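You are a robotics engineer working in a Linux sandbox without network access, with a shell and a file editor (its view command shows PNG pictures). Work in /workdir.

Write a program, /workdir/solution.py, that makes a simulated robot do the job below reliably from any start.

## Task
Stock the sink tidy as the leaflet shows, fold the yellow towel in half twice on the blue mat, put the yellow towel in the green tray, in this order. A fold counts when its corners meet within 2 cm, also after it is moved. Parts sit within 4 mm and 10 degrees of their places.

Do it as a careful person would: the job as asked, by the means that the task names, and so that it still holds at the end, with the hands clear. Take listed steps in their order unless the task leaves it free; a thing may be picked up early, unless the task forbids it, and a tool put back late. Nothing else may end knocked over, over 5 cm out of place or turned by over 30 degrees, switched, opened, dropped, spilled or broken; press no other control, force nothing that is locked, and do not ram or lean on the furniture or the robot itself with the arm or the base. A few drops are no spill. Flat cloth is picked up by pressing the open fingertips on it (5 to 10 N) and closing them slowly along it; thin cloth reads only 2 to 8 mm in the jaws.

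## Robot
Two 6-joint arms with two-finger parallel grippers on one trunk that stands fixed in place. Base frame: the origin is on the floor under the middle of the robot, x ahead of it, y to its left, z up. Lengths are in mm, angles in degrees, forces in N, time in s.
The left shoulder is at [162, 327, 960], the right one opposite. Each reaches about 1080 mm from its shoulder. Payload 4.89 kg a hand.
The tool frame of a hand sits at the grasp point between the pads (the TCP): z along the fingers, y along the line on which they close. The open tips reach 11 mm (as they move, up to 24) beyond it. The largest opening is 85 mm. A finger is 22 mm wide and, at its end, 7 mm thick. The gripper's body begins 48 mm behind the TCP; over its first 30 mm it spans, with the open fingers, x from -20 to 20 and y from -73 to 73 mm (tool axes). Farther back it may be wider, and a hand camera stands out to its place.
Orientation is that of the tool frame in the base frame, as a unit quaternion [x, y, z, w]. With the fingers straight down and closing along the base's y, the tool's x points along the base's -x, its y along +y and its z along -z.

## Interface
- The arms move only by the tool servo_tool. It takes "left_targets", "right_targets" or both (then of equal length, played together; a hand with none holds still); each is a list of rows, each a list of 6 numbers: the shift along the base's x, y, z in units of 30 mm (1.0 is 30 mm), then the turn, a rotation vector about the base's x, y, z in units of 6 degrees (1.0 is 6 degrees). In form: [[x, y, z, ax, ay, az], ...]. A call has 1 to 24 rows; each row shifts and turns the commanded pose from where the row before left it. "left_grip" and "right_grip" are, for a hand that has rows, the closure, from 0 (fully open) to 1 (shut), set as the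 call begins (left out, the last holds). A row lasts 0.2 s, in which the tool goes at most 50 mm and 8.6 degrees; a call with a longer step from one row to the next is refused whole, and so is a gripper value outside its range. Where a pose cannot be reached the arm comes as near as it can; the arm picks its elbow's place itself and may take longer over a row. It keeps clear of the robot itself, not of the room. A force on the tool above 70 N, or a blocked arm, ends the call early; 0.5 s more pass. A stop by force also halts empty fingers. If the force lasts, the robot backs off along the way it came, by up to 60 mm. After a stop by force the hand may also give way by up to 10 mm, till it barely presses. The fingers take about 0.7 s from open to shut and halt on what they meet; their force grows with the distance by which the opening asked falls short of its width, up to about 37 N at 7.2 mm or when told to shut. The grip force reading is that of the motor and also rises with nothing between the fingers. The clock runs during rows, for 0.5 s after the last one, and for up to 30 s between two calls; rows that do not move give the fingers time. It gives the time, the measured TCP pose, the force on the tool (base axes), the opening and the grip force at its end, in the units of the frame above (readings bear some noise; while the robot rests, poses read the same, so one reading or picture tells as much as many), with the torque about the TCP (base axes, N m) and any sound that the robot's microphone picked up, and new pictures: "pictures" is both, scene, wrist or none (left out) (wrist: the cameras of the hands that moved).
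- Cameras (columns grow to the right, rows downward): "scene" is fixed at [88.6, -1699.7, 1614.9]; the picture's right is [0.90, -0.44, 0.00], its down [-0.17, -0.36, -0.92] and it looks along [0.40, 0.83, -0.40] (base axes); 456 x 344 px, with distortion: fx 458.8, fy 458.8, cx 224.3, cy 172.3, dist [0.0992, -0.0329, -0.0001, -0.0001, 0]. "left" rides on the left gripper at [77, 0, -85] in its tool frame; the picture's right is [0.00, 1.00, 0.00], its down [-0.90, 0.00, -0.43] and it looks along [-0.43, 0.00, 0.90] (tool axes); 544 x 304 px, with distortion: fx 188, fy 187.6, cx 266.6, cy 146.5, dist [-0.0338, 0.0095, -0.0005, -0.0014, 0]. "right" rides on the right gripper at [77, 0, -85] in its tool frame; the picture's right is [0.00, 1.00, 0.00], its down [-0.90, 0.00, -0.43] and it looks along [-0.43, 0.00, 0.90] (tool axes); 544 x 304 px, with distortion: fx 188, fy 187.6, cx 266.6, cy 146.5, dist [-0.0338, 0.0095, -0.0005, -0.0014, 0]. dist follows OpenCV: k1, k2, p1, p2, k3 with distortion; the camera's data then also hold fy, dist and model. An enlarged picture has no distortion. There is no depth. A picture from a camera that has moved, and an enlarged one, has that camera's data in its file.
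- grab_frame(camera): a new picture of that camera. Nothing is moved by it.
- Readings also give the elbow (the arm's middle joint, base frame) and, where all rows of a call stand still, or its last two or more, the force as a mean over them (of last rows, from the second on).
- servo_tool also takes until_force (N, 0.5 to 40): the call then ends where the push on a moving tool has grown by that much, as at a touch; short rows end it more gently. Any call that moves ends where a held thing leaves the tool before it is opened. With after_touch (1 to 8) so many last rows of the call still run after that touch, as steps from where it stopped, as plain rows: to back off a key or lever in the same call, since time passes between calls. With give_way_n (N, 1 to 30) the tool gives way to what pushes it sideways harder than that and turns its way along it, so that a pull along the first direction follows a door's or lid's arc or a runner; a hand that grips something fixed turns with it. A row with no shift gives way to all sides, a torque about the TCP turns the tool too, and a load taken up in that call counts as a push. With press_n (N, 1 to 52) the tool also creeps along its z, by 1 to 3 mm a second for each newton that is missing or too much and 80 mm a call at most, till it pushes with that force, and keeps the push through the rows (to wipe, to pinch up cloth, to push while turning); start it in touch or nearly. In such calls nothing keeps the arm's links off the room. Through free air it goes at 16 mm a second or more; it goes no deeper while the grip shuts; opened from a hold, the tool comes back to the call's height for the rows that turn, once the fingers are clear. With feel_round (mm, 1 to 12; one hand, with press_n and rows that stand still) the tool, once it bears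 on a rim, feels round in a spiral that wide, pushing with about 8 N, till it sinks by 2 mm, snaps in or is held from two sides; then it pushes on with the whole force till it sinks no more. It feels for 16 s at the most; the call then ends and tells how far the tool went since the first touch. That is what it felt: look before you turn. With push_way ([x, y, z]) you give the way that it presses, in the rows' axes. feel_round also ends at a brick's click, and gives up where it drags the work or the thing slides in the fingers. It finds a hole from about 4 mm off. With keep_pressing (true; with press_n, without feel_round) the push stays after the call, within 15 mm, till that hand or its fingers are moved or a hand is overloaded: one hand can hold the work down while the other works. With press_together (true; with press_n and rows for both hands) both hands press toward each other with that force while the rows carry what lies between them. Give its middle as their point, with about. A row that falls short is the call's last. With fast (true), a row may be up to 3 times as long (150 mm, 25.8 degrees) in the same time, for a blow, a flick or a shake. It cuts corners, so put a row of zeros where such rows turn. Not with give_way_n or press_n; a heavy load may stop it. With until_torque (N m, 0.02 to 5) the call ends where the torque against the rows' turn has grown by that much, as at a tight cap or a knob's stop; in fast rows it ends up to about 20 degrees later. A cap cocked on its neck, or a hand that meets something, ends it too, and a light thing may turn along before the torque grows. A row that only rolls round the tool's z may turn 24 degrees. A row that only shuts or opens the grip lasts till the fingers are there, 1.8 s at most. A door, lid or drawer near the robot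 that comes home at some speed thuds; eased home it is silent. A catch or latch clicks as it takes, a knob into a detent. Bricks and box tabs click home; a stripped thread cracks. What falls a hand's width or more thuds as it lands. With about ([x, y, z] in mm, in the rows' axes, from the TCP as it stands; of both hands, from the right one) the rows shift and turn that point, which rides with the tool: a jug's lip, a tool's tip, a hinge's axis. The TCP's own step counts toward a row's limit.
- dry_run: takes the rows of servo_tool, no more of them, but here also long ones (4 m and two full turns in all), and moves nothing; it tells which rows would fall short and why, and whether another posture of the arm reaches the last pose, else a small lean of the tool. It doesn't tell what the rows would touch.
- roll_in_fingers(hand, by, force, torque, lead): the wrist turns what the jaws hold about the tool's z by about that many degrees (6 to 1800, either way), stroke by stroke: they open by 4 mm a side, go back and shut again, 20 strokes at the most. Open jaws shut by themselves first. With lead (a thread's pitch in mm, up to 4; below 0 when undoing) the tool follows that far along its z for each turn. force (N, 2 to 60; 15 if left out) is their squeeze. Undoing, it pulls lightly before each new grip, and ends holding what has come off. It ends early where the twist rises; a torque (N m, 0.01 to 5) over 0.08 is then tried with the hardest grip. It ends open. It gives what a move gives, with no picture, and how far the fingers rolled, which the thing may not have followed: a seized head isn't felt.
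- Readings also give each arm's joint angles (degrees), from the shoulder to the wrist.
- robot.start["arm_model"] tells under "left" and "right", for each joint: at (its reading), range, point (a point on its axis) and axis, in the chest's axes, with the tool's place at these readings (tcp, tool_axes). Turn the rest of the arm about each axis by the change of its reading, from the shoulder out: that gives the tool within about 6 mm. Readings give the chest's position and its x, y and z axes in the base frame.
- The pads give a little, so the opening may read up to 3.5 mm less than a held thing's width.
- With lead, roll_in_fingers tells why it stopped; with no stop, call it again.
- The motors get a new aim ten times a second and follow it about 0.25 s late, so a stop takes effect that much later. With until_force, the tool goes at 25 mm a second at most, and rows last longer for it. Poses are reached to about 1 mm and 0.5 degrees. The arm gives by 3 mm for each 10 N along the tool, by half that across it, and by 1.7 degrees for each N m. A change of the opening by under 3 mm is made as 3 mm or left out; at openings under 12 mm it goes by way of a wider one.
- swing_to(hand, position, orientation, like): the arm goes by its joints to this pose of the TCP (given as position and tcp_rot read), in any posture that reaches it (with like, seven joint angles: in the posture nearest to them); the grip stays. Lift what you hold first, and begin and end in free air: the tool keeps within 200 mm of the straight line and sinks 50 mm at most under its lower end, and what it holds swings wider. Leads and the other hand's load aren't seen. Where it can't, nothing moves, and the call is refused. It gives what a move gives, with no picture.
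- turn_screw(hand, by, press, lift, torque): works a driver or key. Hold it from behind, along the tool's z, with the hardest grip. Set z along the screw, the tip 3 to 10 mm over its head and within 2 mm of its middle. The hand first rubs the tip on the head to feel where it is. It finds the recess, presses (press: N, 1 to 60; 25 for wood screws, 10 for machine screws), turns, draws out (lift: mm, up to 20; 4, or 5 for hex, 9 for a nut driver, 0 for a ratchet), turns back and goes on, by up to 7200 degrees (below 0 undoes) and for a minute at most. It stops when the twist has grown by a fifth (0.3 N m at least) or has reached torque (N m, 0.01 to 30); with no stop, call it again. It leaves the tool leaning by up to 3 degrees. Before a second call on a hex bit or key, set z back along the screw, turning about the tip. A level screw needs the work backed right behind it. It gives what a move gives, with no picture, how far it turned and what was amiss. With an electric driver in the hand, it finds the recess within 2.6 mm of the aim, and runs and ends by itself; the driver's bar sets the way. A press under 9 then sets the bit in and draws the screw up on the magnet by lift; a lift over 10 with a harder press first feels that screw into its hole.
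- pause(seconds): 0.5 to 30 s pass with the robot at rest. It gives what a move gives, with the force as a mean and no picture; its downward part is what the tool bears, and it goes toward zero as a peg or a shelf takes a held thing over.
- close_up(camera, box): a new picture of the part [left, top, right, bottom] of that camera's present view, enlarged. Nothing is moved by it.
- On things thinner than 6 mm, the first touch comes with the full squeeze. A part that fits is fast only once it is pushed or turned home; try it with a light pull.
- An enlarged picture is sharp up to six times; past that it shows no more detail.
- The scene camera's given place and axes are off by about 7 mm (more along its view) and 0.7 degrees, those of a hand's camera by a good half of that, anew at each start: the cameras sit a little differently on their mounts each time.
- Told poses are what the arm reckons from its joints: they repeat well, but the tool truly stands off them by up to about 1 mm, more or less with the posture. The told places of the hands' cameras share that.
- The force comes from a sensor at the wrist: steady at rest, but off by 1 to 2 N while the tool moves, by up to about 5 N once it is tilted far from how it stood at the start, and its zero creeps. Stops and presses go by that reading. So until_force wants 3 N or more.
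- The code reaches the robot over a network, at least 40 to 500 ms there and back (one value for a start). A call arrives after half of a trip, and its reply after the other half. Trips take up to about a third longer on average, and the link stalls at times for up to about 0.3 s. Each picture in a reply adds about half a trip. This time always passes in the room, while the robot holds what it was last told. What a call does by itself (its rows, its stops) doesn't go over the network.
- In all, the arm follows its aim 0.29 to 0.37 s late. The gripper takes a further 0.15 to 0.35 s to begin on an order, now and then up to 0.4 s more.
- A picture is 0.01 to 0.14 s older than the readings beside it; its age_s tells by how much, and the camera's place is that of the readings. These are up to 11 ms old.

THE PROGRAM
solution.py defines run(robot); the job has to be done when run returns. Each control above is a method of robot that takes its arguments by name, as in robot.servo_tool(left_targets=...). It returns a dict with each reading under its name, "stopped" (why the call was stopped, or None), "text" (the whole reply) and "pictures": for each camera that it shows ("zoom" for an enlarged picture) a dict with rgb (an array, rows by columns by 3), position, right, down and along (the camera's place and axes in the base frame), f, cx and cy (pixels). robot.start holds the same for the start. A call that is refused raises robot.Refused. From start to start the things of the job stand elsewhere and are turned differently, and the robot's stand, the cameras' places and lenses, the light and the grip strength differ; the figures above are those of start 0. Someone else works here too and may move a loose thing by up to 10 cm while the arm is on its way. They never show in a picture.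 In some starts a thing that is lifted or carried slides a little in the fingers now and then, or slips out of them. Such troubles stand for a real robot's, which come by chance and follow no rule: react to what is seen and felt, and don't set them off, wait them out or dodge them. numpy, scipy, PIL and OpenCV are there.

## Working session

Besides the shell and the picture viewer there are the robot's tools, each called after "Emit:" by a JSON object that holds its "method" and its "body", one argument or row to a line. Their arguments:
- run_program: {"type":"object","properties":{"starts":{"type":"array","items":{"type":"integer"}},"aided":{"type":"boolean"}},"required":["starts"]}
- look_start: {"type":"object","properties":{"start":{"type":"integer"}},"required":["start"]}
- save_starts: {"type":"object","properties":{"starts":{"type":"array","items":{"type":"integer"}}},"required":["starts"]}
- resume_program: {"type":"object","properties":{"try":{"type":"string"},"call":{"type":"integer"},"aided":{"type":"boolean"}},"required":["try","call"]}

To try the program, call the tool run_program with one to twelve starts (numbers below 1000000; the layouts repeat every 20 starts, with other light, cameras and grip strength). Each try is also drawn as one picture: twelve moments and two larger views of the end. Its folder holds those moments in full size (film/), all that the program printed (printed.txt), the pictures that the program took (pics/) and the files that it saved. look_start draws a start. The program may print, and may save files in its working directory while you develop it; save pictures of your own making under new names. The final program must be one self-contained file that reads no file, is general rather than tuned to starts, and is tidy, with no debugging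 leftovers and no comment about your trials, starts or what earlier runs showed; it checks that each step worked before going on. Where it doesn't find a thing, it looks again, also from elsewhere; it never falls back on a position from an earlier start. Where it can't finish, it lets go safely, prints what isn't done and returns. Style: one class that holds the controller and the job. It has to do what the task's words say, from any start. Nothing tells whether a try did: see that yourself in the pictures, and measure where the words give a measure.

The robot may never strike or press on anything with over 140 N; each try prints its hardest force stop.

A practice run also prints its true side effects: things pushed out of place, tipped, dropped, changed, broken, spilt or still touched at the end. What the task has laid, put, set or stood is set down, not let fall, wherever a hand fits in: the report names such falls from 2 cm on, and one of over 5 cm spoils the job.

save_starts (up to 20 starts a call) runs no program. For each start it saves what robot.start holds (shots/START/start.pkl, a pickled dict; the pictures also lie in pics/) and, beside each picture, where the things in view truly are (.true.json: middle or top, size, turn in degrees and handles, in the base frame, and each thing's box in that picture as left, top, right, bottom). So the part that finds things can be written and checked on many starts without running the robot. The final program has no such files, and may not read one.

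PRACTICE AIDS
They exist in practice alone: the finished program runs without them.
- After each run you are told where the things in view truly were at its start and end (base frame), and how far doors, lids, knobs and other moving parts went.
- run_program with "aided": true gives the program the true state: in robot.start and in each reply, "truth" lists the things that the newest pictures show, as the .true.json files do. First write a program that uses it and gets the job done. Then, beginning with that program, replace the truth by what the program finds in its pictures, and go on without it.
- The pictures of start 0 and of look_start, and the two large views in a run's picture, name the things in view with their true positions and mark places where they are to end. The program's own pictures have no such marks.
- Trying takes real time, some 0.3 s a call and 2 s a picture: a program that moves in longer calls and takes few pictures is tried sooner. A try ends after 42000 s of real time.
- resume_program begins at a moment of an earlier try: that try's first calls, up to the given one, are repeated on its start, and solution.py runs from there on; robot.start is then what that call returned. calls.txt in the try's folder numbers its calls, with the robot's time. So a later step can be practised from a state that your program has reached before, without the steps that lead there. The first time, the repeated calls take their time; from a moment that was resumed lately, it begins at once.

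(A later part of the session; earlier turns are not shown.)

```bash
cd /workdir; for d in runs/063_start*; do echo "== ${d##*start}"; awk '/^TAIL/{f=1} f' $d/log.txt | grep -E "^(SHEET|SHOT|PEEK|VARIANT|FAIL|PINCH|HELD)" | sed 's/, /,/g' | cut -c1-190; done
```

```text
== 320
SHEET find_quad [[-51,145,-28],[11,-139,6],[14,-138,15],[-49,140,-18]] 0.51 d12,d03 10 11 spread 293 t 293.3 call 148
SHOT scoop [[-52,129,36],[11,-139,6],[14,-138,15],[-47,135,40]] [('l',0,[14,-1,-30]),('l',3,[8,-1,-36])] 2.4 [-33,109,17] t 309.0 call 154
PINCH (2,50) {'r': ([130,152,1],[14,2,-7],12.4)} t 331.6 call 165
VARIANT (0,56)
SHEET find_quad [[6,-132,10],[13,-138,0],[12,-140,2],[16,-138,15]] 0.27 d12,d03 3 13 spread 15 t 355.2 call 174
SHEET find_quad [[-46,-114,-4],[-39,-123,-10],[-41,-124,-8],[-41,-124,5]] 0.25 d12,d03 3 14 spread 15 t 368.0 call 180
SHOT scoop [[-39,-105,39],[-24,-112,29],[-31,-115,36],[-31,-117,38]] [('r',0,[8,1,-35]),('r',1,[-7,-2,-22]),('r',2,[-5,-1,-33]),('r',3,[-6,0,-35])] 4.0 [-13,-95,17] t 381.6 call 185
PEEK lay_hang [[286,-154,285],[298,-164,274],[295,-162,283],[298,-162,285]] 0.08
HELD [('r',0,[8,1,-34]),('r',1,[-8,-1,-22]),('r',2,[-4,-1,-31]),('r',3,[-7,1,-33])] t 389.4 call 188
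PEEK lay_down [[172,-336,55],[184,-347,45],[182,-345,53],[184,-344,55]] 0.25
HELD [('r',0,[9,2,-33]),('r',1,[-7,-1,-22]),('r',2,[-5,-1,-30]),('r',3,[-6,1,-32])] t 394.2 call 190
SHEET find_quad [[150,-378,11],[160,-388,4],[158,-389,6],[164,-384,17]] 0.26 d12,d03 3 16 spread 16 t 403.8 call 194
PEEK end [[150,-378,11],[160,-388,4],[158,-389,6],[164,-384,17]] 0.26
== 322
SHEET find_quad [[-49,126,-6],[25,-156,2],[24,-157,12],[-43,116,-2]] 0.52 d12,d03 10 12 spread 293 t 234.7 call 143
SHOT scoop [[-36,114,39],[25,-156,3],[24,-157,12],[-32,114,38]] [('l',0,[0,0,-35]),('l',3,[-4,0,-33])] 2.3 [-30,88,17] t 248.3 call 149
PINCH (2,50) {'r': ([141,133,0],[15,2,-7],6.8)} t 266.1 call 160
VARIANT (1,56)
SHEET find_quad [[21,-152,22],[26,-157,0],[24,-158,8],[24,-151,19]] 0.27 d12,d03 8 4 spread 23 t 287.9 call 169
SHEET find_quad [[-46,-138,-2],[-37,-141,-8],[-40,-143,-7],[-44,-140,0]] 0.25 d12,d03 4 3 spread 11 t 298.9 call 175
SHOT scoop [[-42,-124,39],[-27,-123,27],[-31,-129,33],[-37,-127,36]] [('r',0,[-10,-2,-34]),('r',1,[1,1,-18]),('r',2,[2,0,-27]),('r',3,[-4,0,-31])] 4.3 [-18,-112,16] t 313.3 call 181
PEEK lay_hang [[77,-166,284],[71,-170,270],[69,-172,279],[74,-169,282]] 0.09
HELD [('r',0,[-8,0,-33]),('r',1,[-1,1,-19]),('r',2,[2,1,-28]),('r',3,[-3,0,-31])] t 320.4 call 184
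PEEK lay_down [[234,-312,55],[227,-315,41],[225,-318,50],[230,-314,53]] 0.23
HELD [('r',0,[-8,-1,-33]),('r',1,[-1,2,-19]),('r',2,[3,1,-28]),('r',3,[-4,0,-31])] t 324.4 call 186
SHEET find_quad [[276,-354,4],[250,-342,10],[258,-353,9],[265,-355,5]] 0.26 d12,d03 14 11 spread 29 t 332.8 call 190
PEEK end [[276,-354,4],[250,-342,10],[258,-353,9],[265,-355,5]] 0.26
== 323
SHEET find_quad [[-45,143,-21],[16,-143,0],[15,-150,5],[-50,125,-13]] 0.52 d12,d03 9 20 spread 300 t 251.4 call 161
SHOT scoop [[-45,143,-21],[16,-143,0],[15,-150,5],[-50,125,-13]] [('r',0,[10,-36,15]),('r',3,[1,-20,24])] 0.0 [-52,131,17] t 265.3 call 167
FAIL Trouble("the towel's corner was not gripped") Traceback (most recent call last):
PEEK end [[-45,143,-21],[16,-143,0],[15,-150,5],[-50,125,-13]] 0.52
== 324
SHEET find_quad [[-49,124,-9],[31,-158,2],[24,-160,6],[-45,114,-6]] 0.51 d12,d03 8 11 spread 294 t 271.6 call 146
SHOT scoop [[-37,111,37],[31,-158,2],[24,-160,6],[-36,113,39]] [('l',0,[2,0,-34]),('l',3,[0,0,-37])] 2.9 [-28,85,16] t 286.3 call 152
PINCH (2,50) {'r': ([138,134,1],[16,2,-7],8.3)} t 305.5 call 163
VARIANT (0,72)
SHEET find_quad [[38,-170,8],[41,-174,0],[35,-176,2],[43,-176,10]] 0.27 d12,d03 7 8 spread 11 t 329.7 call 172
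SHEET find_quad [[-48,-146,-25],[-33,-150,-33],[-41,-153,-34],[-50,-152,-21]] 0.24 d12,d03 9 7 spread 21 t 341.9 call 178
SHOT scoop [[-58,-128,46],[-39,-149,-30],[-14,-132,20],[-49,-124,37]] [('r',0,[16,1,-40]),('r',2,[-17,-1,-1]),('r',3,[13,-1,-27])] 3.6 [-24,-119,21] t 352.8 call 183
PEEK lay_hang [[328,-194,279],[255,-177,0],[354,-222,247],[332,-199,269]] 0.13
HELD [('r',0,[17,0,-38]),('r',2,[-17,-1,-2]),('r',3,[12,-1,-28])] t 360.5 call 186
PEEK lay_down [[172,-318,60],[249,-178,2],[190,-345,23],[173,-322,49]] 0.31
HELD [('r',0,[16,0,-39]),('r',2,[-17,-2,-1]),('r',3,[12,-2,-28])] t 364.7 call 188
SHEET find_quad [[135,-343,19],[249,-178,2],[160,-359,4],[141,-348,18]] 0.33 d12,d03 202 8 spread 202 t 371.1 call 192
PEEK end [[135,-343,19],[249,-178,2],[160,-359,4],[141,-348,18]] 0.33
== 325
SHEET find_quad [[-42,168,-6],[3,-125,4],[-2,-126,8],[-37,146,0]] 0.51 d12,d03 6 23 spread 297 t 299.3 call 170
SHOT scoop [[-29,155,38],[3,-125,4],[-2,-126,8],[-21,148,33]] [('l',0,[-6,0,-35]),('l',3,[-13,-1,-25])] 2.3 [-31,127,17] t 313.9 call 176
PINCH (2,50) {'r': ([155,153,2],[9,9,-5],7.2)} t 337.7 call 190
VARIANT (1,56)
SHEET find_quad [[-4,-123,11],[5,-126,0],[1,-127,2],[-1,-120,8]] 0.27 d12,d03 5 5 spread 15 t 360.6 call 199
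SHEET find_quad [[-45,-109,7],[-34,-113,-3],[-38,-114,-2],[-41,-106,5]] 0.27 d12,d03 4 5 spread 15 t 371.5 call 205
SHOT scoop [[-34,-103,39],[-22,-105,29],[-26,-107,33],[-30,-101,34]] [('r',0,[2,-2,-35]),('r',1,[10,1,-22]),('r',2,[10,0,-28]),('r',3,[3,0,-29])] 4.6 [-12,-86,16] t 386.2 call 211
PEEK lay_hang [[124,-170,285],[119,-170,274],[120,-170,281],[125,-168,281]] 0.08
HELD [('r',0,[5,-1,-34]),('r',1,[9,1,-23]),('r',2,[8,1,-30]),('r',3,[3,0,-30])] t 393.9 call 214
PEEK lay_down [[226,-356,55],[221,-356,44],[222,-356,50],[227,-356,51]] 0.23
HELD [('r',0,[5,-1,-33]),('r',1,[9,2,-22]),('r',2,[8,1,-28]),('r',3,[3,0,-29])] t 398.1 call 216
SHEET find_quad [[248,-410,4],[232,-392,13],[237,-400,9],[245,-402,6]] 0.26 d12,d03 11 9 spread 26 t 406.4 call 220
PEEK end [[248,-410,4],[232,-392,13],[237,-400,9],[245,-402,6]] 0.26
== 326
SHEET find_quad [[-49,131,-12],[29,-151,7],[27,-152,14],[-46,125,-8]] 0.51 d12,d03 7 8 spread 294 t 313.4 call 206
SHOT scoop [[-38,117,38],[29,-151,7],[27,-152,14],[-35,121,42]] [('r',0,[-2,0,-36]),('r',3,[2,1,-40])] 2.4 [-28,90,16] t 327.5 call 212
PINCH (2,50) {'l': ([136,140,1],[-74,7,2],6.0)} t 347.0 call 224
VARIANT (1,72)
SHEET find_quad [[32,-145,30],[29,-152,1],[26,-155,6],[36,-145,34]] 0.26 d12,d03 7 6 spread 34 t 366.7 call 233
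SHEET find_quad [[-42,-139,-10],[-36,-136,-18],[-39,-139,-19],[-42,-146,-4]] 0.24 d12,d03 4 9 spread 18 t 377.9 call 239
SHOT scoop [[-42,-139,-10],[-36,-136,-18],[-39,-139,-19],[-42,-146,-4]] [] 72.4 [-48,-130,67] t 382.4 call 242
FAIL Trouble('a move ended early: fell short') Traceback (most recent call last):
PEEK end [[-42,-139,-10],[-36,-136,-18],[-39,-139,-19],[-42,-146,-4]] 0.24
== 328
SHEET find_quad [[-49,146,-27],[14,-140,4],[13,-142,7],[-50,138,-18]] 0.51 d12,d03 4 12 spread 296 t 257.3 call 153
SHOT scoop [[-43,116,22],[10,-138,3],[11,-141,6],[-40,136,39]] [('l',0,[4,1,-9]),('l',3,[-4,-1,-34])] 2.8 [-37,109,17] t 271.5 call 159
PINCH (2,50) {'r': ([129,152,0],[15,2,-7],6.4)} t 292.0 call 171
VARIANT (1,56)
SHEET find_quad [[22,-134,21],[12,-140,0],[14,-144,4],[26,-139,16]] 0.26 d12,d03 6 8 spread 24 t 314.7 call 180
SHEET find_quad [[-49,-118,-9],[-38,-121,-29],[-40,-125,-26],[-44,-125,-7]] 0.24 d12,d03 5 9 spread 23 t 326.2 call 186
SHOT scoop [[-27,-109,24],[-36,-121,-30],[-14,-109,17],[-27,-110,25]] [('r',0,[-9,-1,-14]),('r',2,[-17,-1,-2]),('r',3,[-10,-1,-15])] 4.0 [-23,-95,17] t 338.5 call 191
PEEK lay_hang [[44,-343,266],[7,-317,7],[25,-320,12],[44,-344,267]] 0.12
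HELD [('r',0,[-8,-1,-14]),('r',3,[-9,-1,-15])] t 345.7 call 194
PEEK lay_down [[251,-389,35],[37,-317,31],[36,-331,26],[251,-390,36]] 0.28
HELD [('r',0,[-8,-1,-14]),('r',3,[-9,-1,-15])] t 349.8 call 196
SHEET find_quad [[300,-400,18],[36,-317,31],[35,-331,26],[278,-399,18]] 0.29 d12,d03 15 22 spread 277 t 360.7 call 201
PEEK end [[300,-400,18],[36,-317,31],[35,-331,26],[278,-399,18]] 0.29
== 329
SHEET find_quad [[-46,148,-26],[6,-140,4],[8,-138,15],[-44,141,-11]] 0.51 d12,d03 11 17 spread 294 t 246.6 call 157
SHOT scoop [[-41,115,23],[6,-140,4],[9,-138,15],[-33,136,40]] [('l',0,[9,1,-12]),('l',3,[-3,-1,-37])] 2.8 [-30,107,16] t 260.0 call 163
PINCH (2,50) {'r': ([134,146,0],[12,2,-6],13.6)} t 278.5 call 174
VARIANT (0,56)
SHEET find_quad [[12,-138,19],[10,-147,0],[9,-147,2],[20,-147,12]] 0.27 d12,d03 2 14 spread 21 t 300.4 call 183
SHEET find_quad [[-55,-119,-6],[-38,-126,-27],[-41,-126,-24],[-44,-129,-8]] 0.24 d12,d03 4 14 spread 27 t 311.2 call 189
SHOT scoop [[-46,-106,40],[-41,-126,-21],[-14,-116,17],[-37,-115,26]] [('r',0,[14,5,-31]),('r',2,[-13,-1,-2]),('r',3,[1,-5,-21])] 12.0 [-20,-104,16] t 322.8 call 194
PEEK lay_hang [[295,-261,282],[214,-236,0],[197,-252,12],[299,-274,274]] 0.13
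HELD [('r',0,[13,0,-31]),('r',3,[1,-5,-23])] t 330.2 call 197
PEEK lay_down [[131,-394,52],[167,-228,0],[162,-245,24],[143,-417,32]] 0.32
HELD [('r',0,[13,1,-30]),('r',3,[-12,-3,-10])] t 334.2 call 199
SHEET find_quad [[102,-415,31],[167,-228,0],[162,-244,23],[117,-425,16]] 0.32 d12,d03 28 23 spread 203 t 342.6 call 203
PEEK end [[102,-415,31],[167,-228,0],[162,-244,23],[117,-425,16]] 0.32
== 331
SHEET find_quad [[-50,137,-9],[28,-146,0],[21,-149,2],[-45,119,-5]] 0.46 d12,d03 8 19 spread 294 t 274.9 call 158
SHOT scoop [[-40,124,36],[28,-146,0],[21,-149,2],[-37,120,34]] [('l',0,[4,1,-33]),('l',3,[2,0,-28])] 2.3 [-30,98,16] t 289.5 call 164
PINCH (2,50) {'r': ([142,131,8],[193,25,-4],8.1)} t 318.5 call 181
FAIL Trouble('a move ended early: stopped in row 7 (right hand): the force on the too  (-inset,13)],step=16,rest=1)
PEEK end [[4,-95,50],[23,-144,0],[15,-146,2],[7,-96,45]] 0.22
== 333
SHEET find_quad [[-49,141,-25],[14,-142,10],[15,-143,15],[-48,135,-14]] 0.51 d12,d03 5 13 spread 294 t 241.2 call 141
SHOT scoop [[-47,128,36],[15,-142,10],[15,-143,15],[-43,131,39]] [('l',0,[9,0,-31]),('l',3,[5,-1,-35])] 2.4 [-32,106,17] t 255.5 call 147
PINCH (2,50) {'r': ([133,149,0],[14,1,-7],7.2)} t 273.9 call 158
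VARIANT (0,72)
SHEET find_quad [[13,-139,11],[19,-146,0],[19,-149,2],[24,-144,13]] 0.27 d12,d03 4 11 spread 14 t 296.3 call 167
SHEET find_quad [[-39,-128,0],[-32,-135,-7],[-32,-138,-5],[-32,-134,7]] 0.26 d12,d03 4 12 spread 14 t 307.7 call 173
SHEET find_quad [[-40,-129,-1],[-33,-135,-8],[-32,-137,-6],[-33,-134,6]] 0.25 d12,d03 3 12 spread 14 t 317.5 call 179
SHEET find_quad [[-40,-129,-1],[-33,-135,-8],[-33,-137,-6],[-33,-134,6]] 0.25 d12,d03 3 12 spread 14 t 327.3 call 185
SHEET find_quad [[-40,-129,-1],[-33,-135,-8],[-33,-137,-6],[-33,-134,6]] 0.25 d12,d03 3 12 spread 14 t 337.0 call 191
FAIL Trouble("the towel could not be slid to the table's edge") Traceback (most recent call last):
PEEK end [[-40,-129,-1],[-33,-135,-8],[-33,-137,-6],[-33,-134,6]] 0.25
== 335
SHEET find_quad [[-45,148,-24],[3,-141,1],[-2,-141,10],[-42,138,-17]] 0.51 d12,d03 10 13 spread 294 t 262.4 call 147
SHOT scoop [[-42,135,37],[3,-141,1],[-2,-141,10],[-41,136,39]] [('l',0,[5,0,-33]),('l',3,[4,-1,-35])] 2.4 [-32,110,17] t 276.8 call 153
PINCH (2,50) {'r': ([135,143,1],[11,2,-7],6.5)} t 298.1 call 164
VARIANT (0,56)
SHEET find_quad [[-4,-135,11],[5,-140,0],[1,-141,2],[1,-139,12]] 0.27 d12,d03 5 6 spread 15 t 319.8 call 173
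SHEET find_quad [[-45,-121,-3],[-35,-127,-7],[-39,-128,-6],[-43,-126,0]] 0.26 d12,d03 4 6 spread 12 t 331.4 call 179
SHOT scoop [[-39,-112,39],[-24,-112,26],[-31,-119,34],[-35,-119,38]] [('r',0,[3,1,-35]),('r',1,[-6,-2,-18]),('r',2,[-8,-1,-30]),('r',3,[-5,0,-35])] 4.1 [-16,-98,16] t 341.9 call 184
PEEK lay_hang [[135,-319,285],[134,-304,269],[133,-302,282],[134,-308,287]] 0.09
HELD [('r',0,[5,1,-34]),('r',1,[-10,-1,-18]),('r',2,[-12,0,-31]),('r',3,[-6,0,-36])] t 351.3 call 187
PEEK lay_down [[340,-262,56],[338,-247,40],[337,-245,53],[337,-251,58]] 0.25
HELD [('r',0,[5,1,-34]),('r',1,[-10,-1,-18]),('r',2,[-12,0,-31]),('r',3,[-7,1,-36])] t 355.6 call 189
SHEET find_quad [[386,-248,13],[384,-228,4],[389,-230,5],[385,-235,15]] 0.27 d12,d03 5 13 spread 22 t 366.7 call 194
PEEK end [[386,-248,13],[384,-228,4],[389,-230,5],[385,-235,15]] 0.27
== 338
SHEET find_quad [[-45,149,-26],[8,-139,4],[5,-143,7],[-46,137,-18]] 0.52 d12,d03 6 14 spread 298 t 238.9 call 131
SHOT scoop [[-46,134,38],[8,-139,4],[5,-143,7],[-46,133,39]] [('r',0,[-3,-1,-36]),('r',3,[-3,1,-36])] 2.5 [-37,106,16] t 252.7 call 137
PINCH (2,50) {'l': ([130,145,1],[-78,6,1],6.5)} t 274.1 call 151
VARIANT (1,72)
SHEET find_quad [[12,-148,11],[11,-148,0],[10,-152,2],[14,-150,10]] 0.26 d12,d03 5 3 spread 11 t 294.7 call 160
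SHEET find_quad [[-44,-126,-21],[-34,-126,-31],[-39,-130,-29],[-44,-128,-22]] 0.24 d12,d03 7 2 spread 14 t 304.8 call 166
SHOT scoop [[-7,-101,28],[-42,-125,-24],[-11,-110,22],[-7,-106,26]] [('r',0,[-8,12,3]),('r',2,[-13,2,0]),('r',3,[-12,9,2])] 0.0 [-19,-100,21] t 314.8 call 171
FAIL Trouble("the towel's corner was not gripped") Traceback (most recent call last):
PEEK end [[-7,-101,28],[-42,-125,-24],[-11,-110,22],[-7,-106,26]] 0.25
```

```bash
cd /workdir; python3 tmp/pk.py 4 330 '063_start320/*_scoop.png' '063_start320/*_lay_*.png' '063_start322/*_scoop.png' '063_start322/*_lay_*.png' '063_start324/*_scoop.png' '063_start324/*_lay_*.png'; cat tmp/pk.py
```

```text
# pk.py cols height glob... : montage of pkl/png pictures (wrist pictures turned upright)
import sys,cv2,glob,pickle,numpy as np
cols,h=int(sys.argv[1]),int(sys.argv[2]); T=[]; w=int(h*1.5)
for g in sys.argv[3:]:
    for f in sorted(glob.glob('/workdir/runs/'+g)):
        im=cv2.imread(f) if f.endswith('png') else pickle.load(open(f,'rb'))['pic']['rgb'][::-1,::-1,::-1]
        k=min(w/im.shape[1],h/im.shape[0]); im=cv2.resize(im,(int(im.shape[1]*k),int(im.shape[0]*k)),interpolation=cv2.INTER_AREA)
        im=np.pad(im,((0,h-im.shape[0]),(0,w-im.shape[1]),(0,0))).copy(); p=f.split('/')
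        cv2.putText(im,p[3].replace('_start','/')+' '+p[-1][:-4],(3,12),0,.42,(255,255,255),1); T.append(im)
T+=[0*T[0]]*(-len(T)%cols); cv2.imwrite('/workdir/tmp/m.png',np.vstack([np.hstack(T[i:i+cols]) for i in range(0,len(T),cols)]))
```

View /workdir/tmp/m.png

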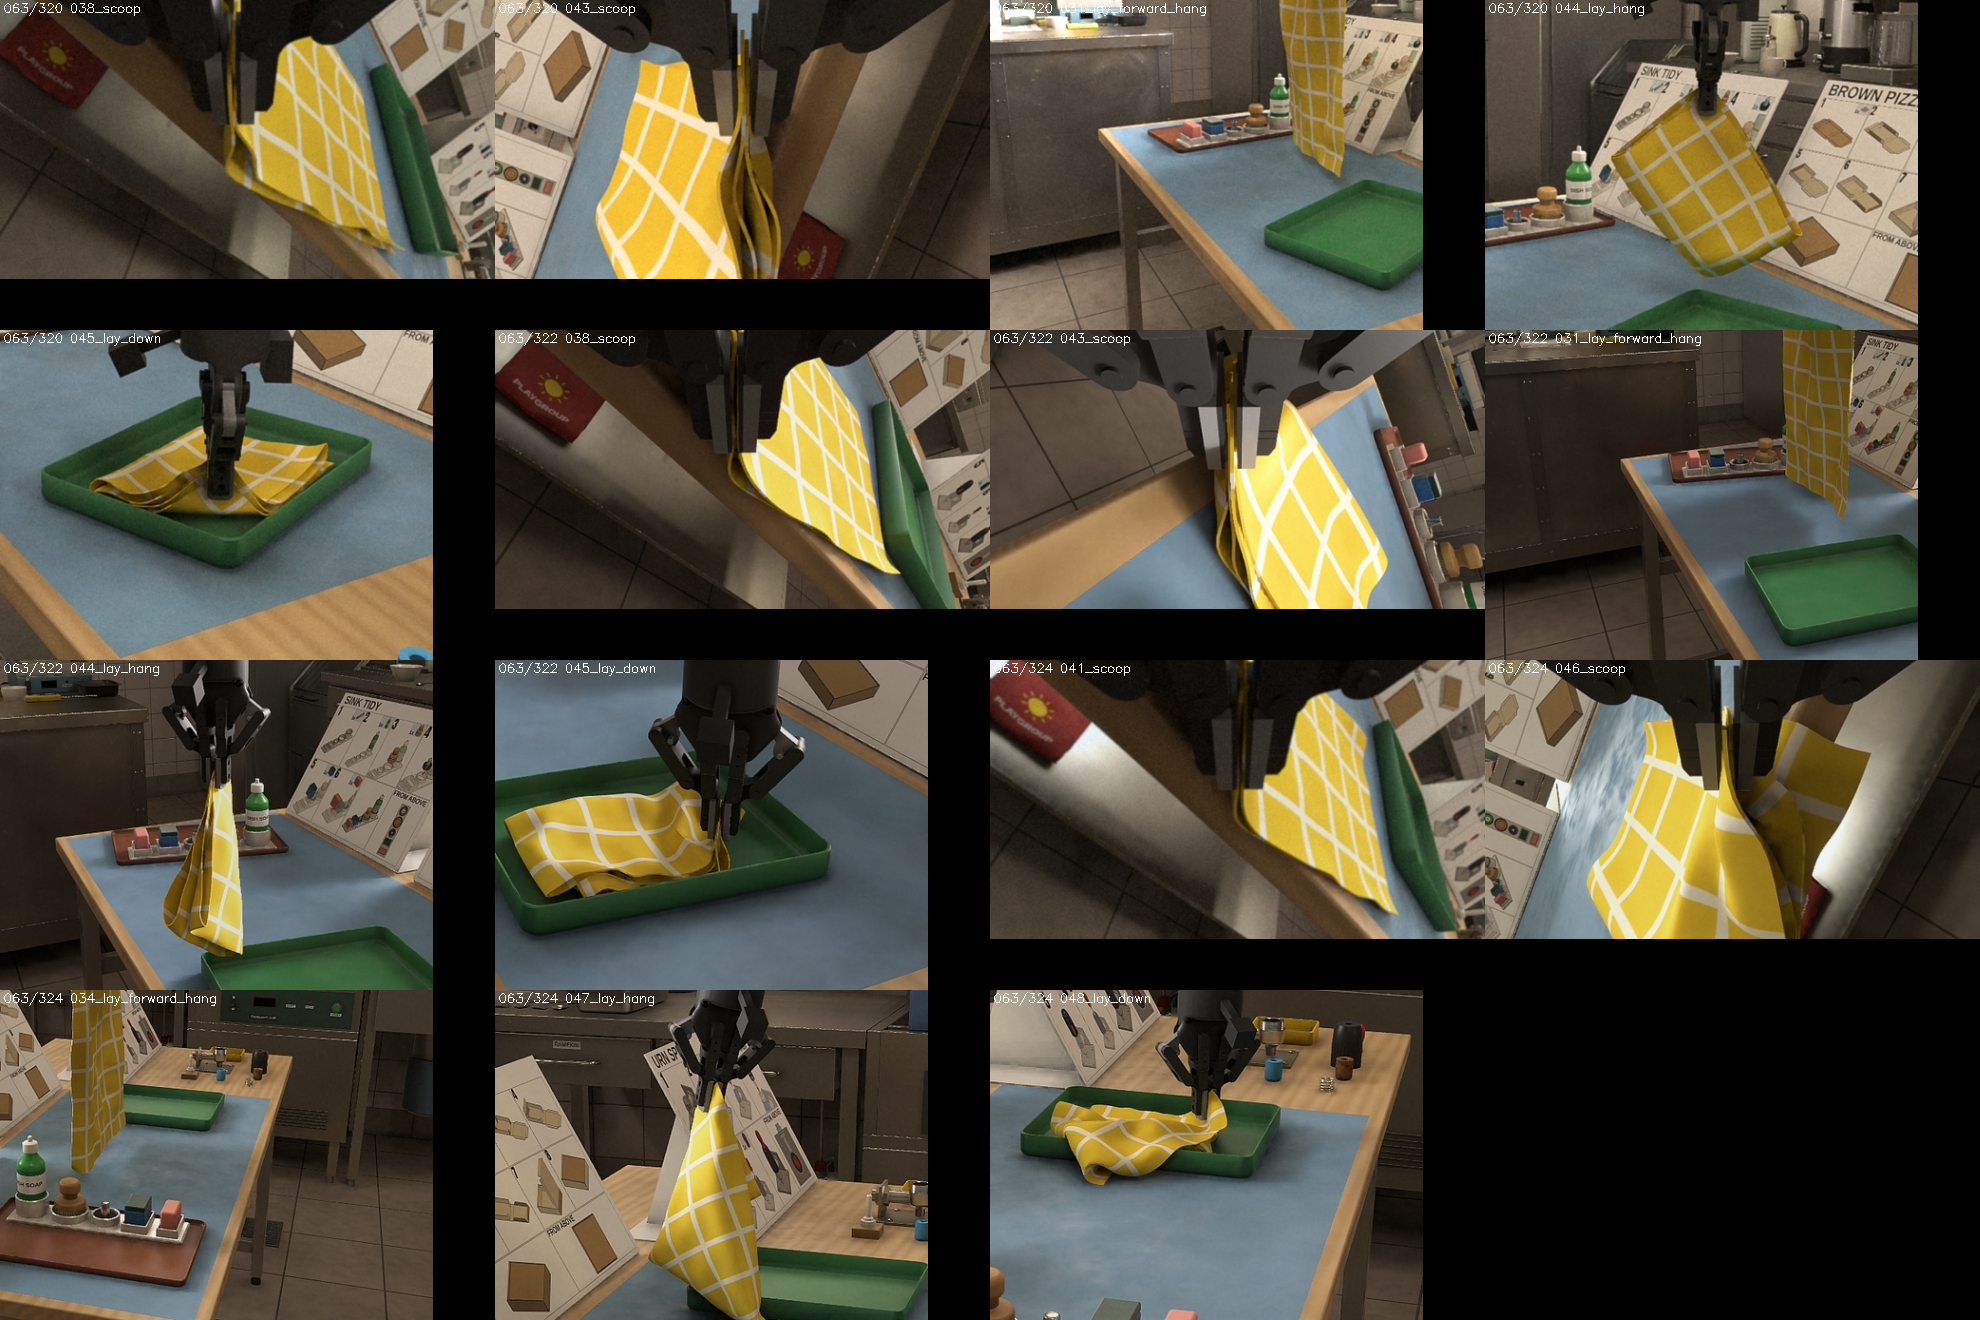

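```bash
cd /workdir; for s in 320 322 325 335 333 324 328 329 338 326; do echo "== $s"; awk '/^VARIANT/{f=1} f' runs/063_start$s/log.txt | grep -E "^(QUAD|TRAY)" | sed 's/, /,/g' | cut -c1-190|head -4; done; G=""; for s in 320 322 325 335; do G="$G 063_start$s/$(ls runs/063_start$s | grep find_quad | tail -3 | tr '\n' ' ' | sed "s/ \(.\)/ 063_start$s\/\1/g")"; done; python3 tmp/pk.py 3 380 $G
```

```text
== 320
TRAY [([5,-2],-0.2,[279,212]),([2,1],-0.4,[274,209])]
QUAD jut_out [[179,56,2],[214,-92,3],[-28,6,2],[7,-142,7]]
QUAD jut_out [[159,33,2],[161,-118,5],[-47,27,9],[-40,-125,5]]
QUAD put_in_tray [[287,-165,3],[349,-306,3],[90,-251,2],[152,-392,6]]
== 322
TRAY [([2,-2],0.3,[276,213]),([-2,0],0.1,[274,210])]
QUAD jut_out [[189,29,3],[224,-117,4],[-18,-17,4],[19,-169,4]]
QUAD jut_out [[127,42,3],[155,-105,7],[-53,9,15],[-34,-144,7]]
QUAD put_in_tray [[283,-209,5],[281,-361,6],[64,-214,8],[56,-356,25]]
== 325
TRAY [([3,-2],-0.9,[277,215]),([-3,1],-0.6,[273,209])]
QUAD jut_out [[183,43,4],[204,-107,8],[-30,18,4],[-11,-128,2]]
QUAD jut_out [[166,29,5],[161,-121,5],[-48,36,4],[-49,-114,4]]
QUAD put_in_tray [[324,-286,5],[251,-414,4],[127,-189,14],[53,-308,26]]
== 335
TRAY [([-5,25],-3.0,[277,213]),([-2,2],0.2,[273,208])]
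QUAD jut_out [[179,35,3],[202,-114,7],[-33,6,4],[-9,-142,5]]
QUAD jut_out [[152,31,2],[158,-120,5],[-47,25,10],[-43,-127,4]]
QUAD put_in_tray [[395,-230,6],[351,-379,3],[188,-170,2],[143,-318,2]]
== 333
TRAY [([7,0],-0.8,[279,216]),([2,3],-0.5,[274,209])]
QUAD jut_out [[181,56,2],[219,-92,5],[-23,0,2],[14,-147,7]]
QUAD jut_out [[136,59,2],[167,-91,7],[-53,16,19],[-29,-133,6]]
QUAD jut_out [[137,58,2],[167,-92,6],[-52,16,21],[-31,-133,6]]
== 324
TRAY [([6,2],0.0,[272,208]),([0,2],0.0,[274,209])]
QUAD jut_out [[183,33,4],[233,-110,5],[-15,-36,4],[37,-180,6]]
QUAD jut_out [[127,17,2],[140,-133,6],[-44,1,9],[-29,-154,12]]
QUAD put_in_tray [[354,-166,37],[330,-385,9],[224,-123,31],[124,-360,9]]
== 328
TRAY [([8,-1],0.2,[280,210]),([0,2],0.5,[275,209])]
QUAD jut_out [[171,60,4],[213,-86,6],[-31,2,2],[13,-144,4]]
QUAD jut_out [[144,34,2],[146,-117,7],[-34,28,12],[-34,-125,6]]
QUAD put_in_tray [[112,-165,20],[301,-389,10],[9,-293,17],[134,-444,28]]
== 329
TRAY [([1,1],0.2,[275,207]),([0,-1],-0.3,[272,207])]
QUAD jut_out [[174,47,2],[211,-103,5],[-34,-6,3],[7,-155,8]]
QUAD jut_out [[152,23,2],[150,-133,4],[-52,19,15],[-44,-134,12]]
QUAD put_in_tray [[336,-223,18],[278,-429,10],[213,-139,10],[85,-407,15]]
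== 338
TRAY [([9,-2],0.2,[279,213]),([1,-3],0.2,[273,209])]
QUAD jut_out [[170,38,2],[207,-107,2],[-37,-12,3],[3,-155,6]]
QUAD jut_out [[145,14,5],[143,-136,5],[-41,17,5],[-31,-133,10]]
== 326
TRAY [([5,2],0.1,[276,210]),([-1,0],-0.4,[273,207])]
QUAD jut_out [[186,33,4],[229,-111,3],[-19,-27,3],[27,-170,7]]
QUAD jut_out [[110,52,2],[149,-94,8],[-50,12,17],[-30,-144,9]]
```

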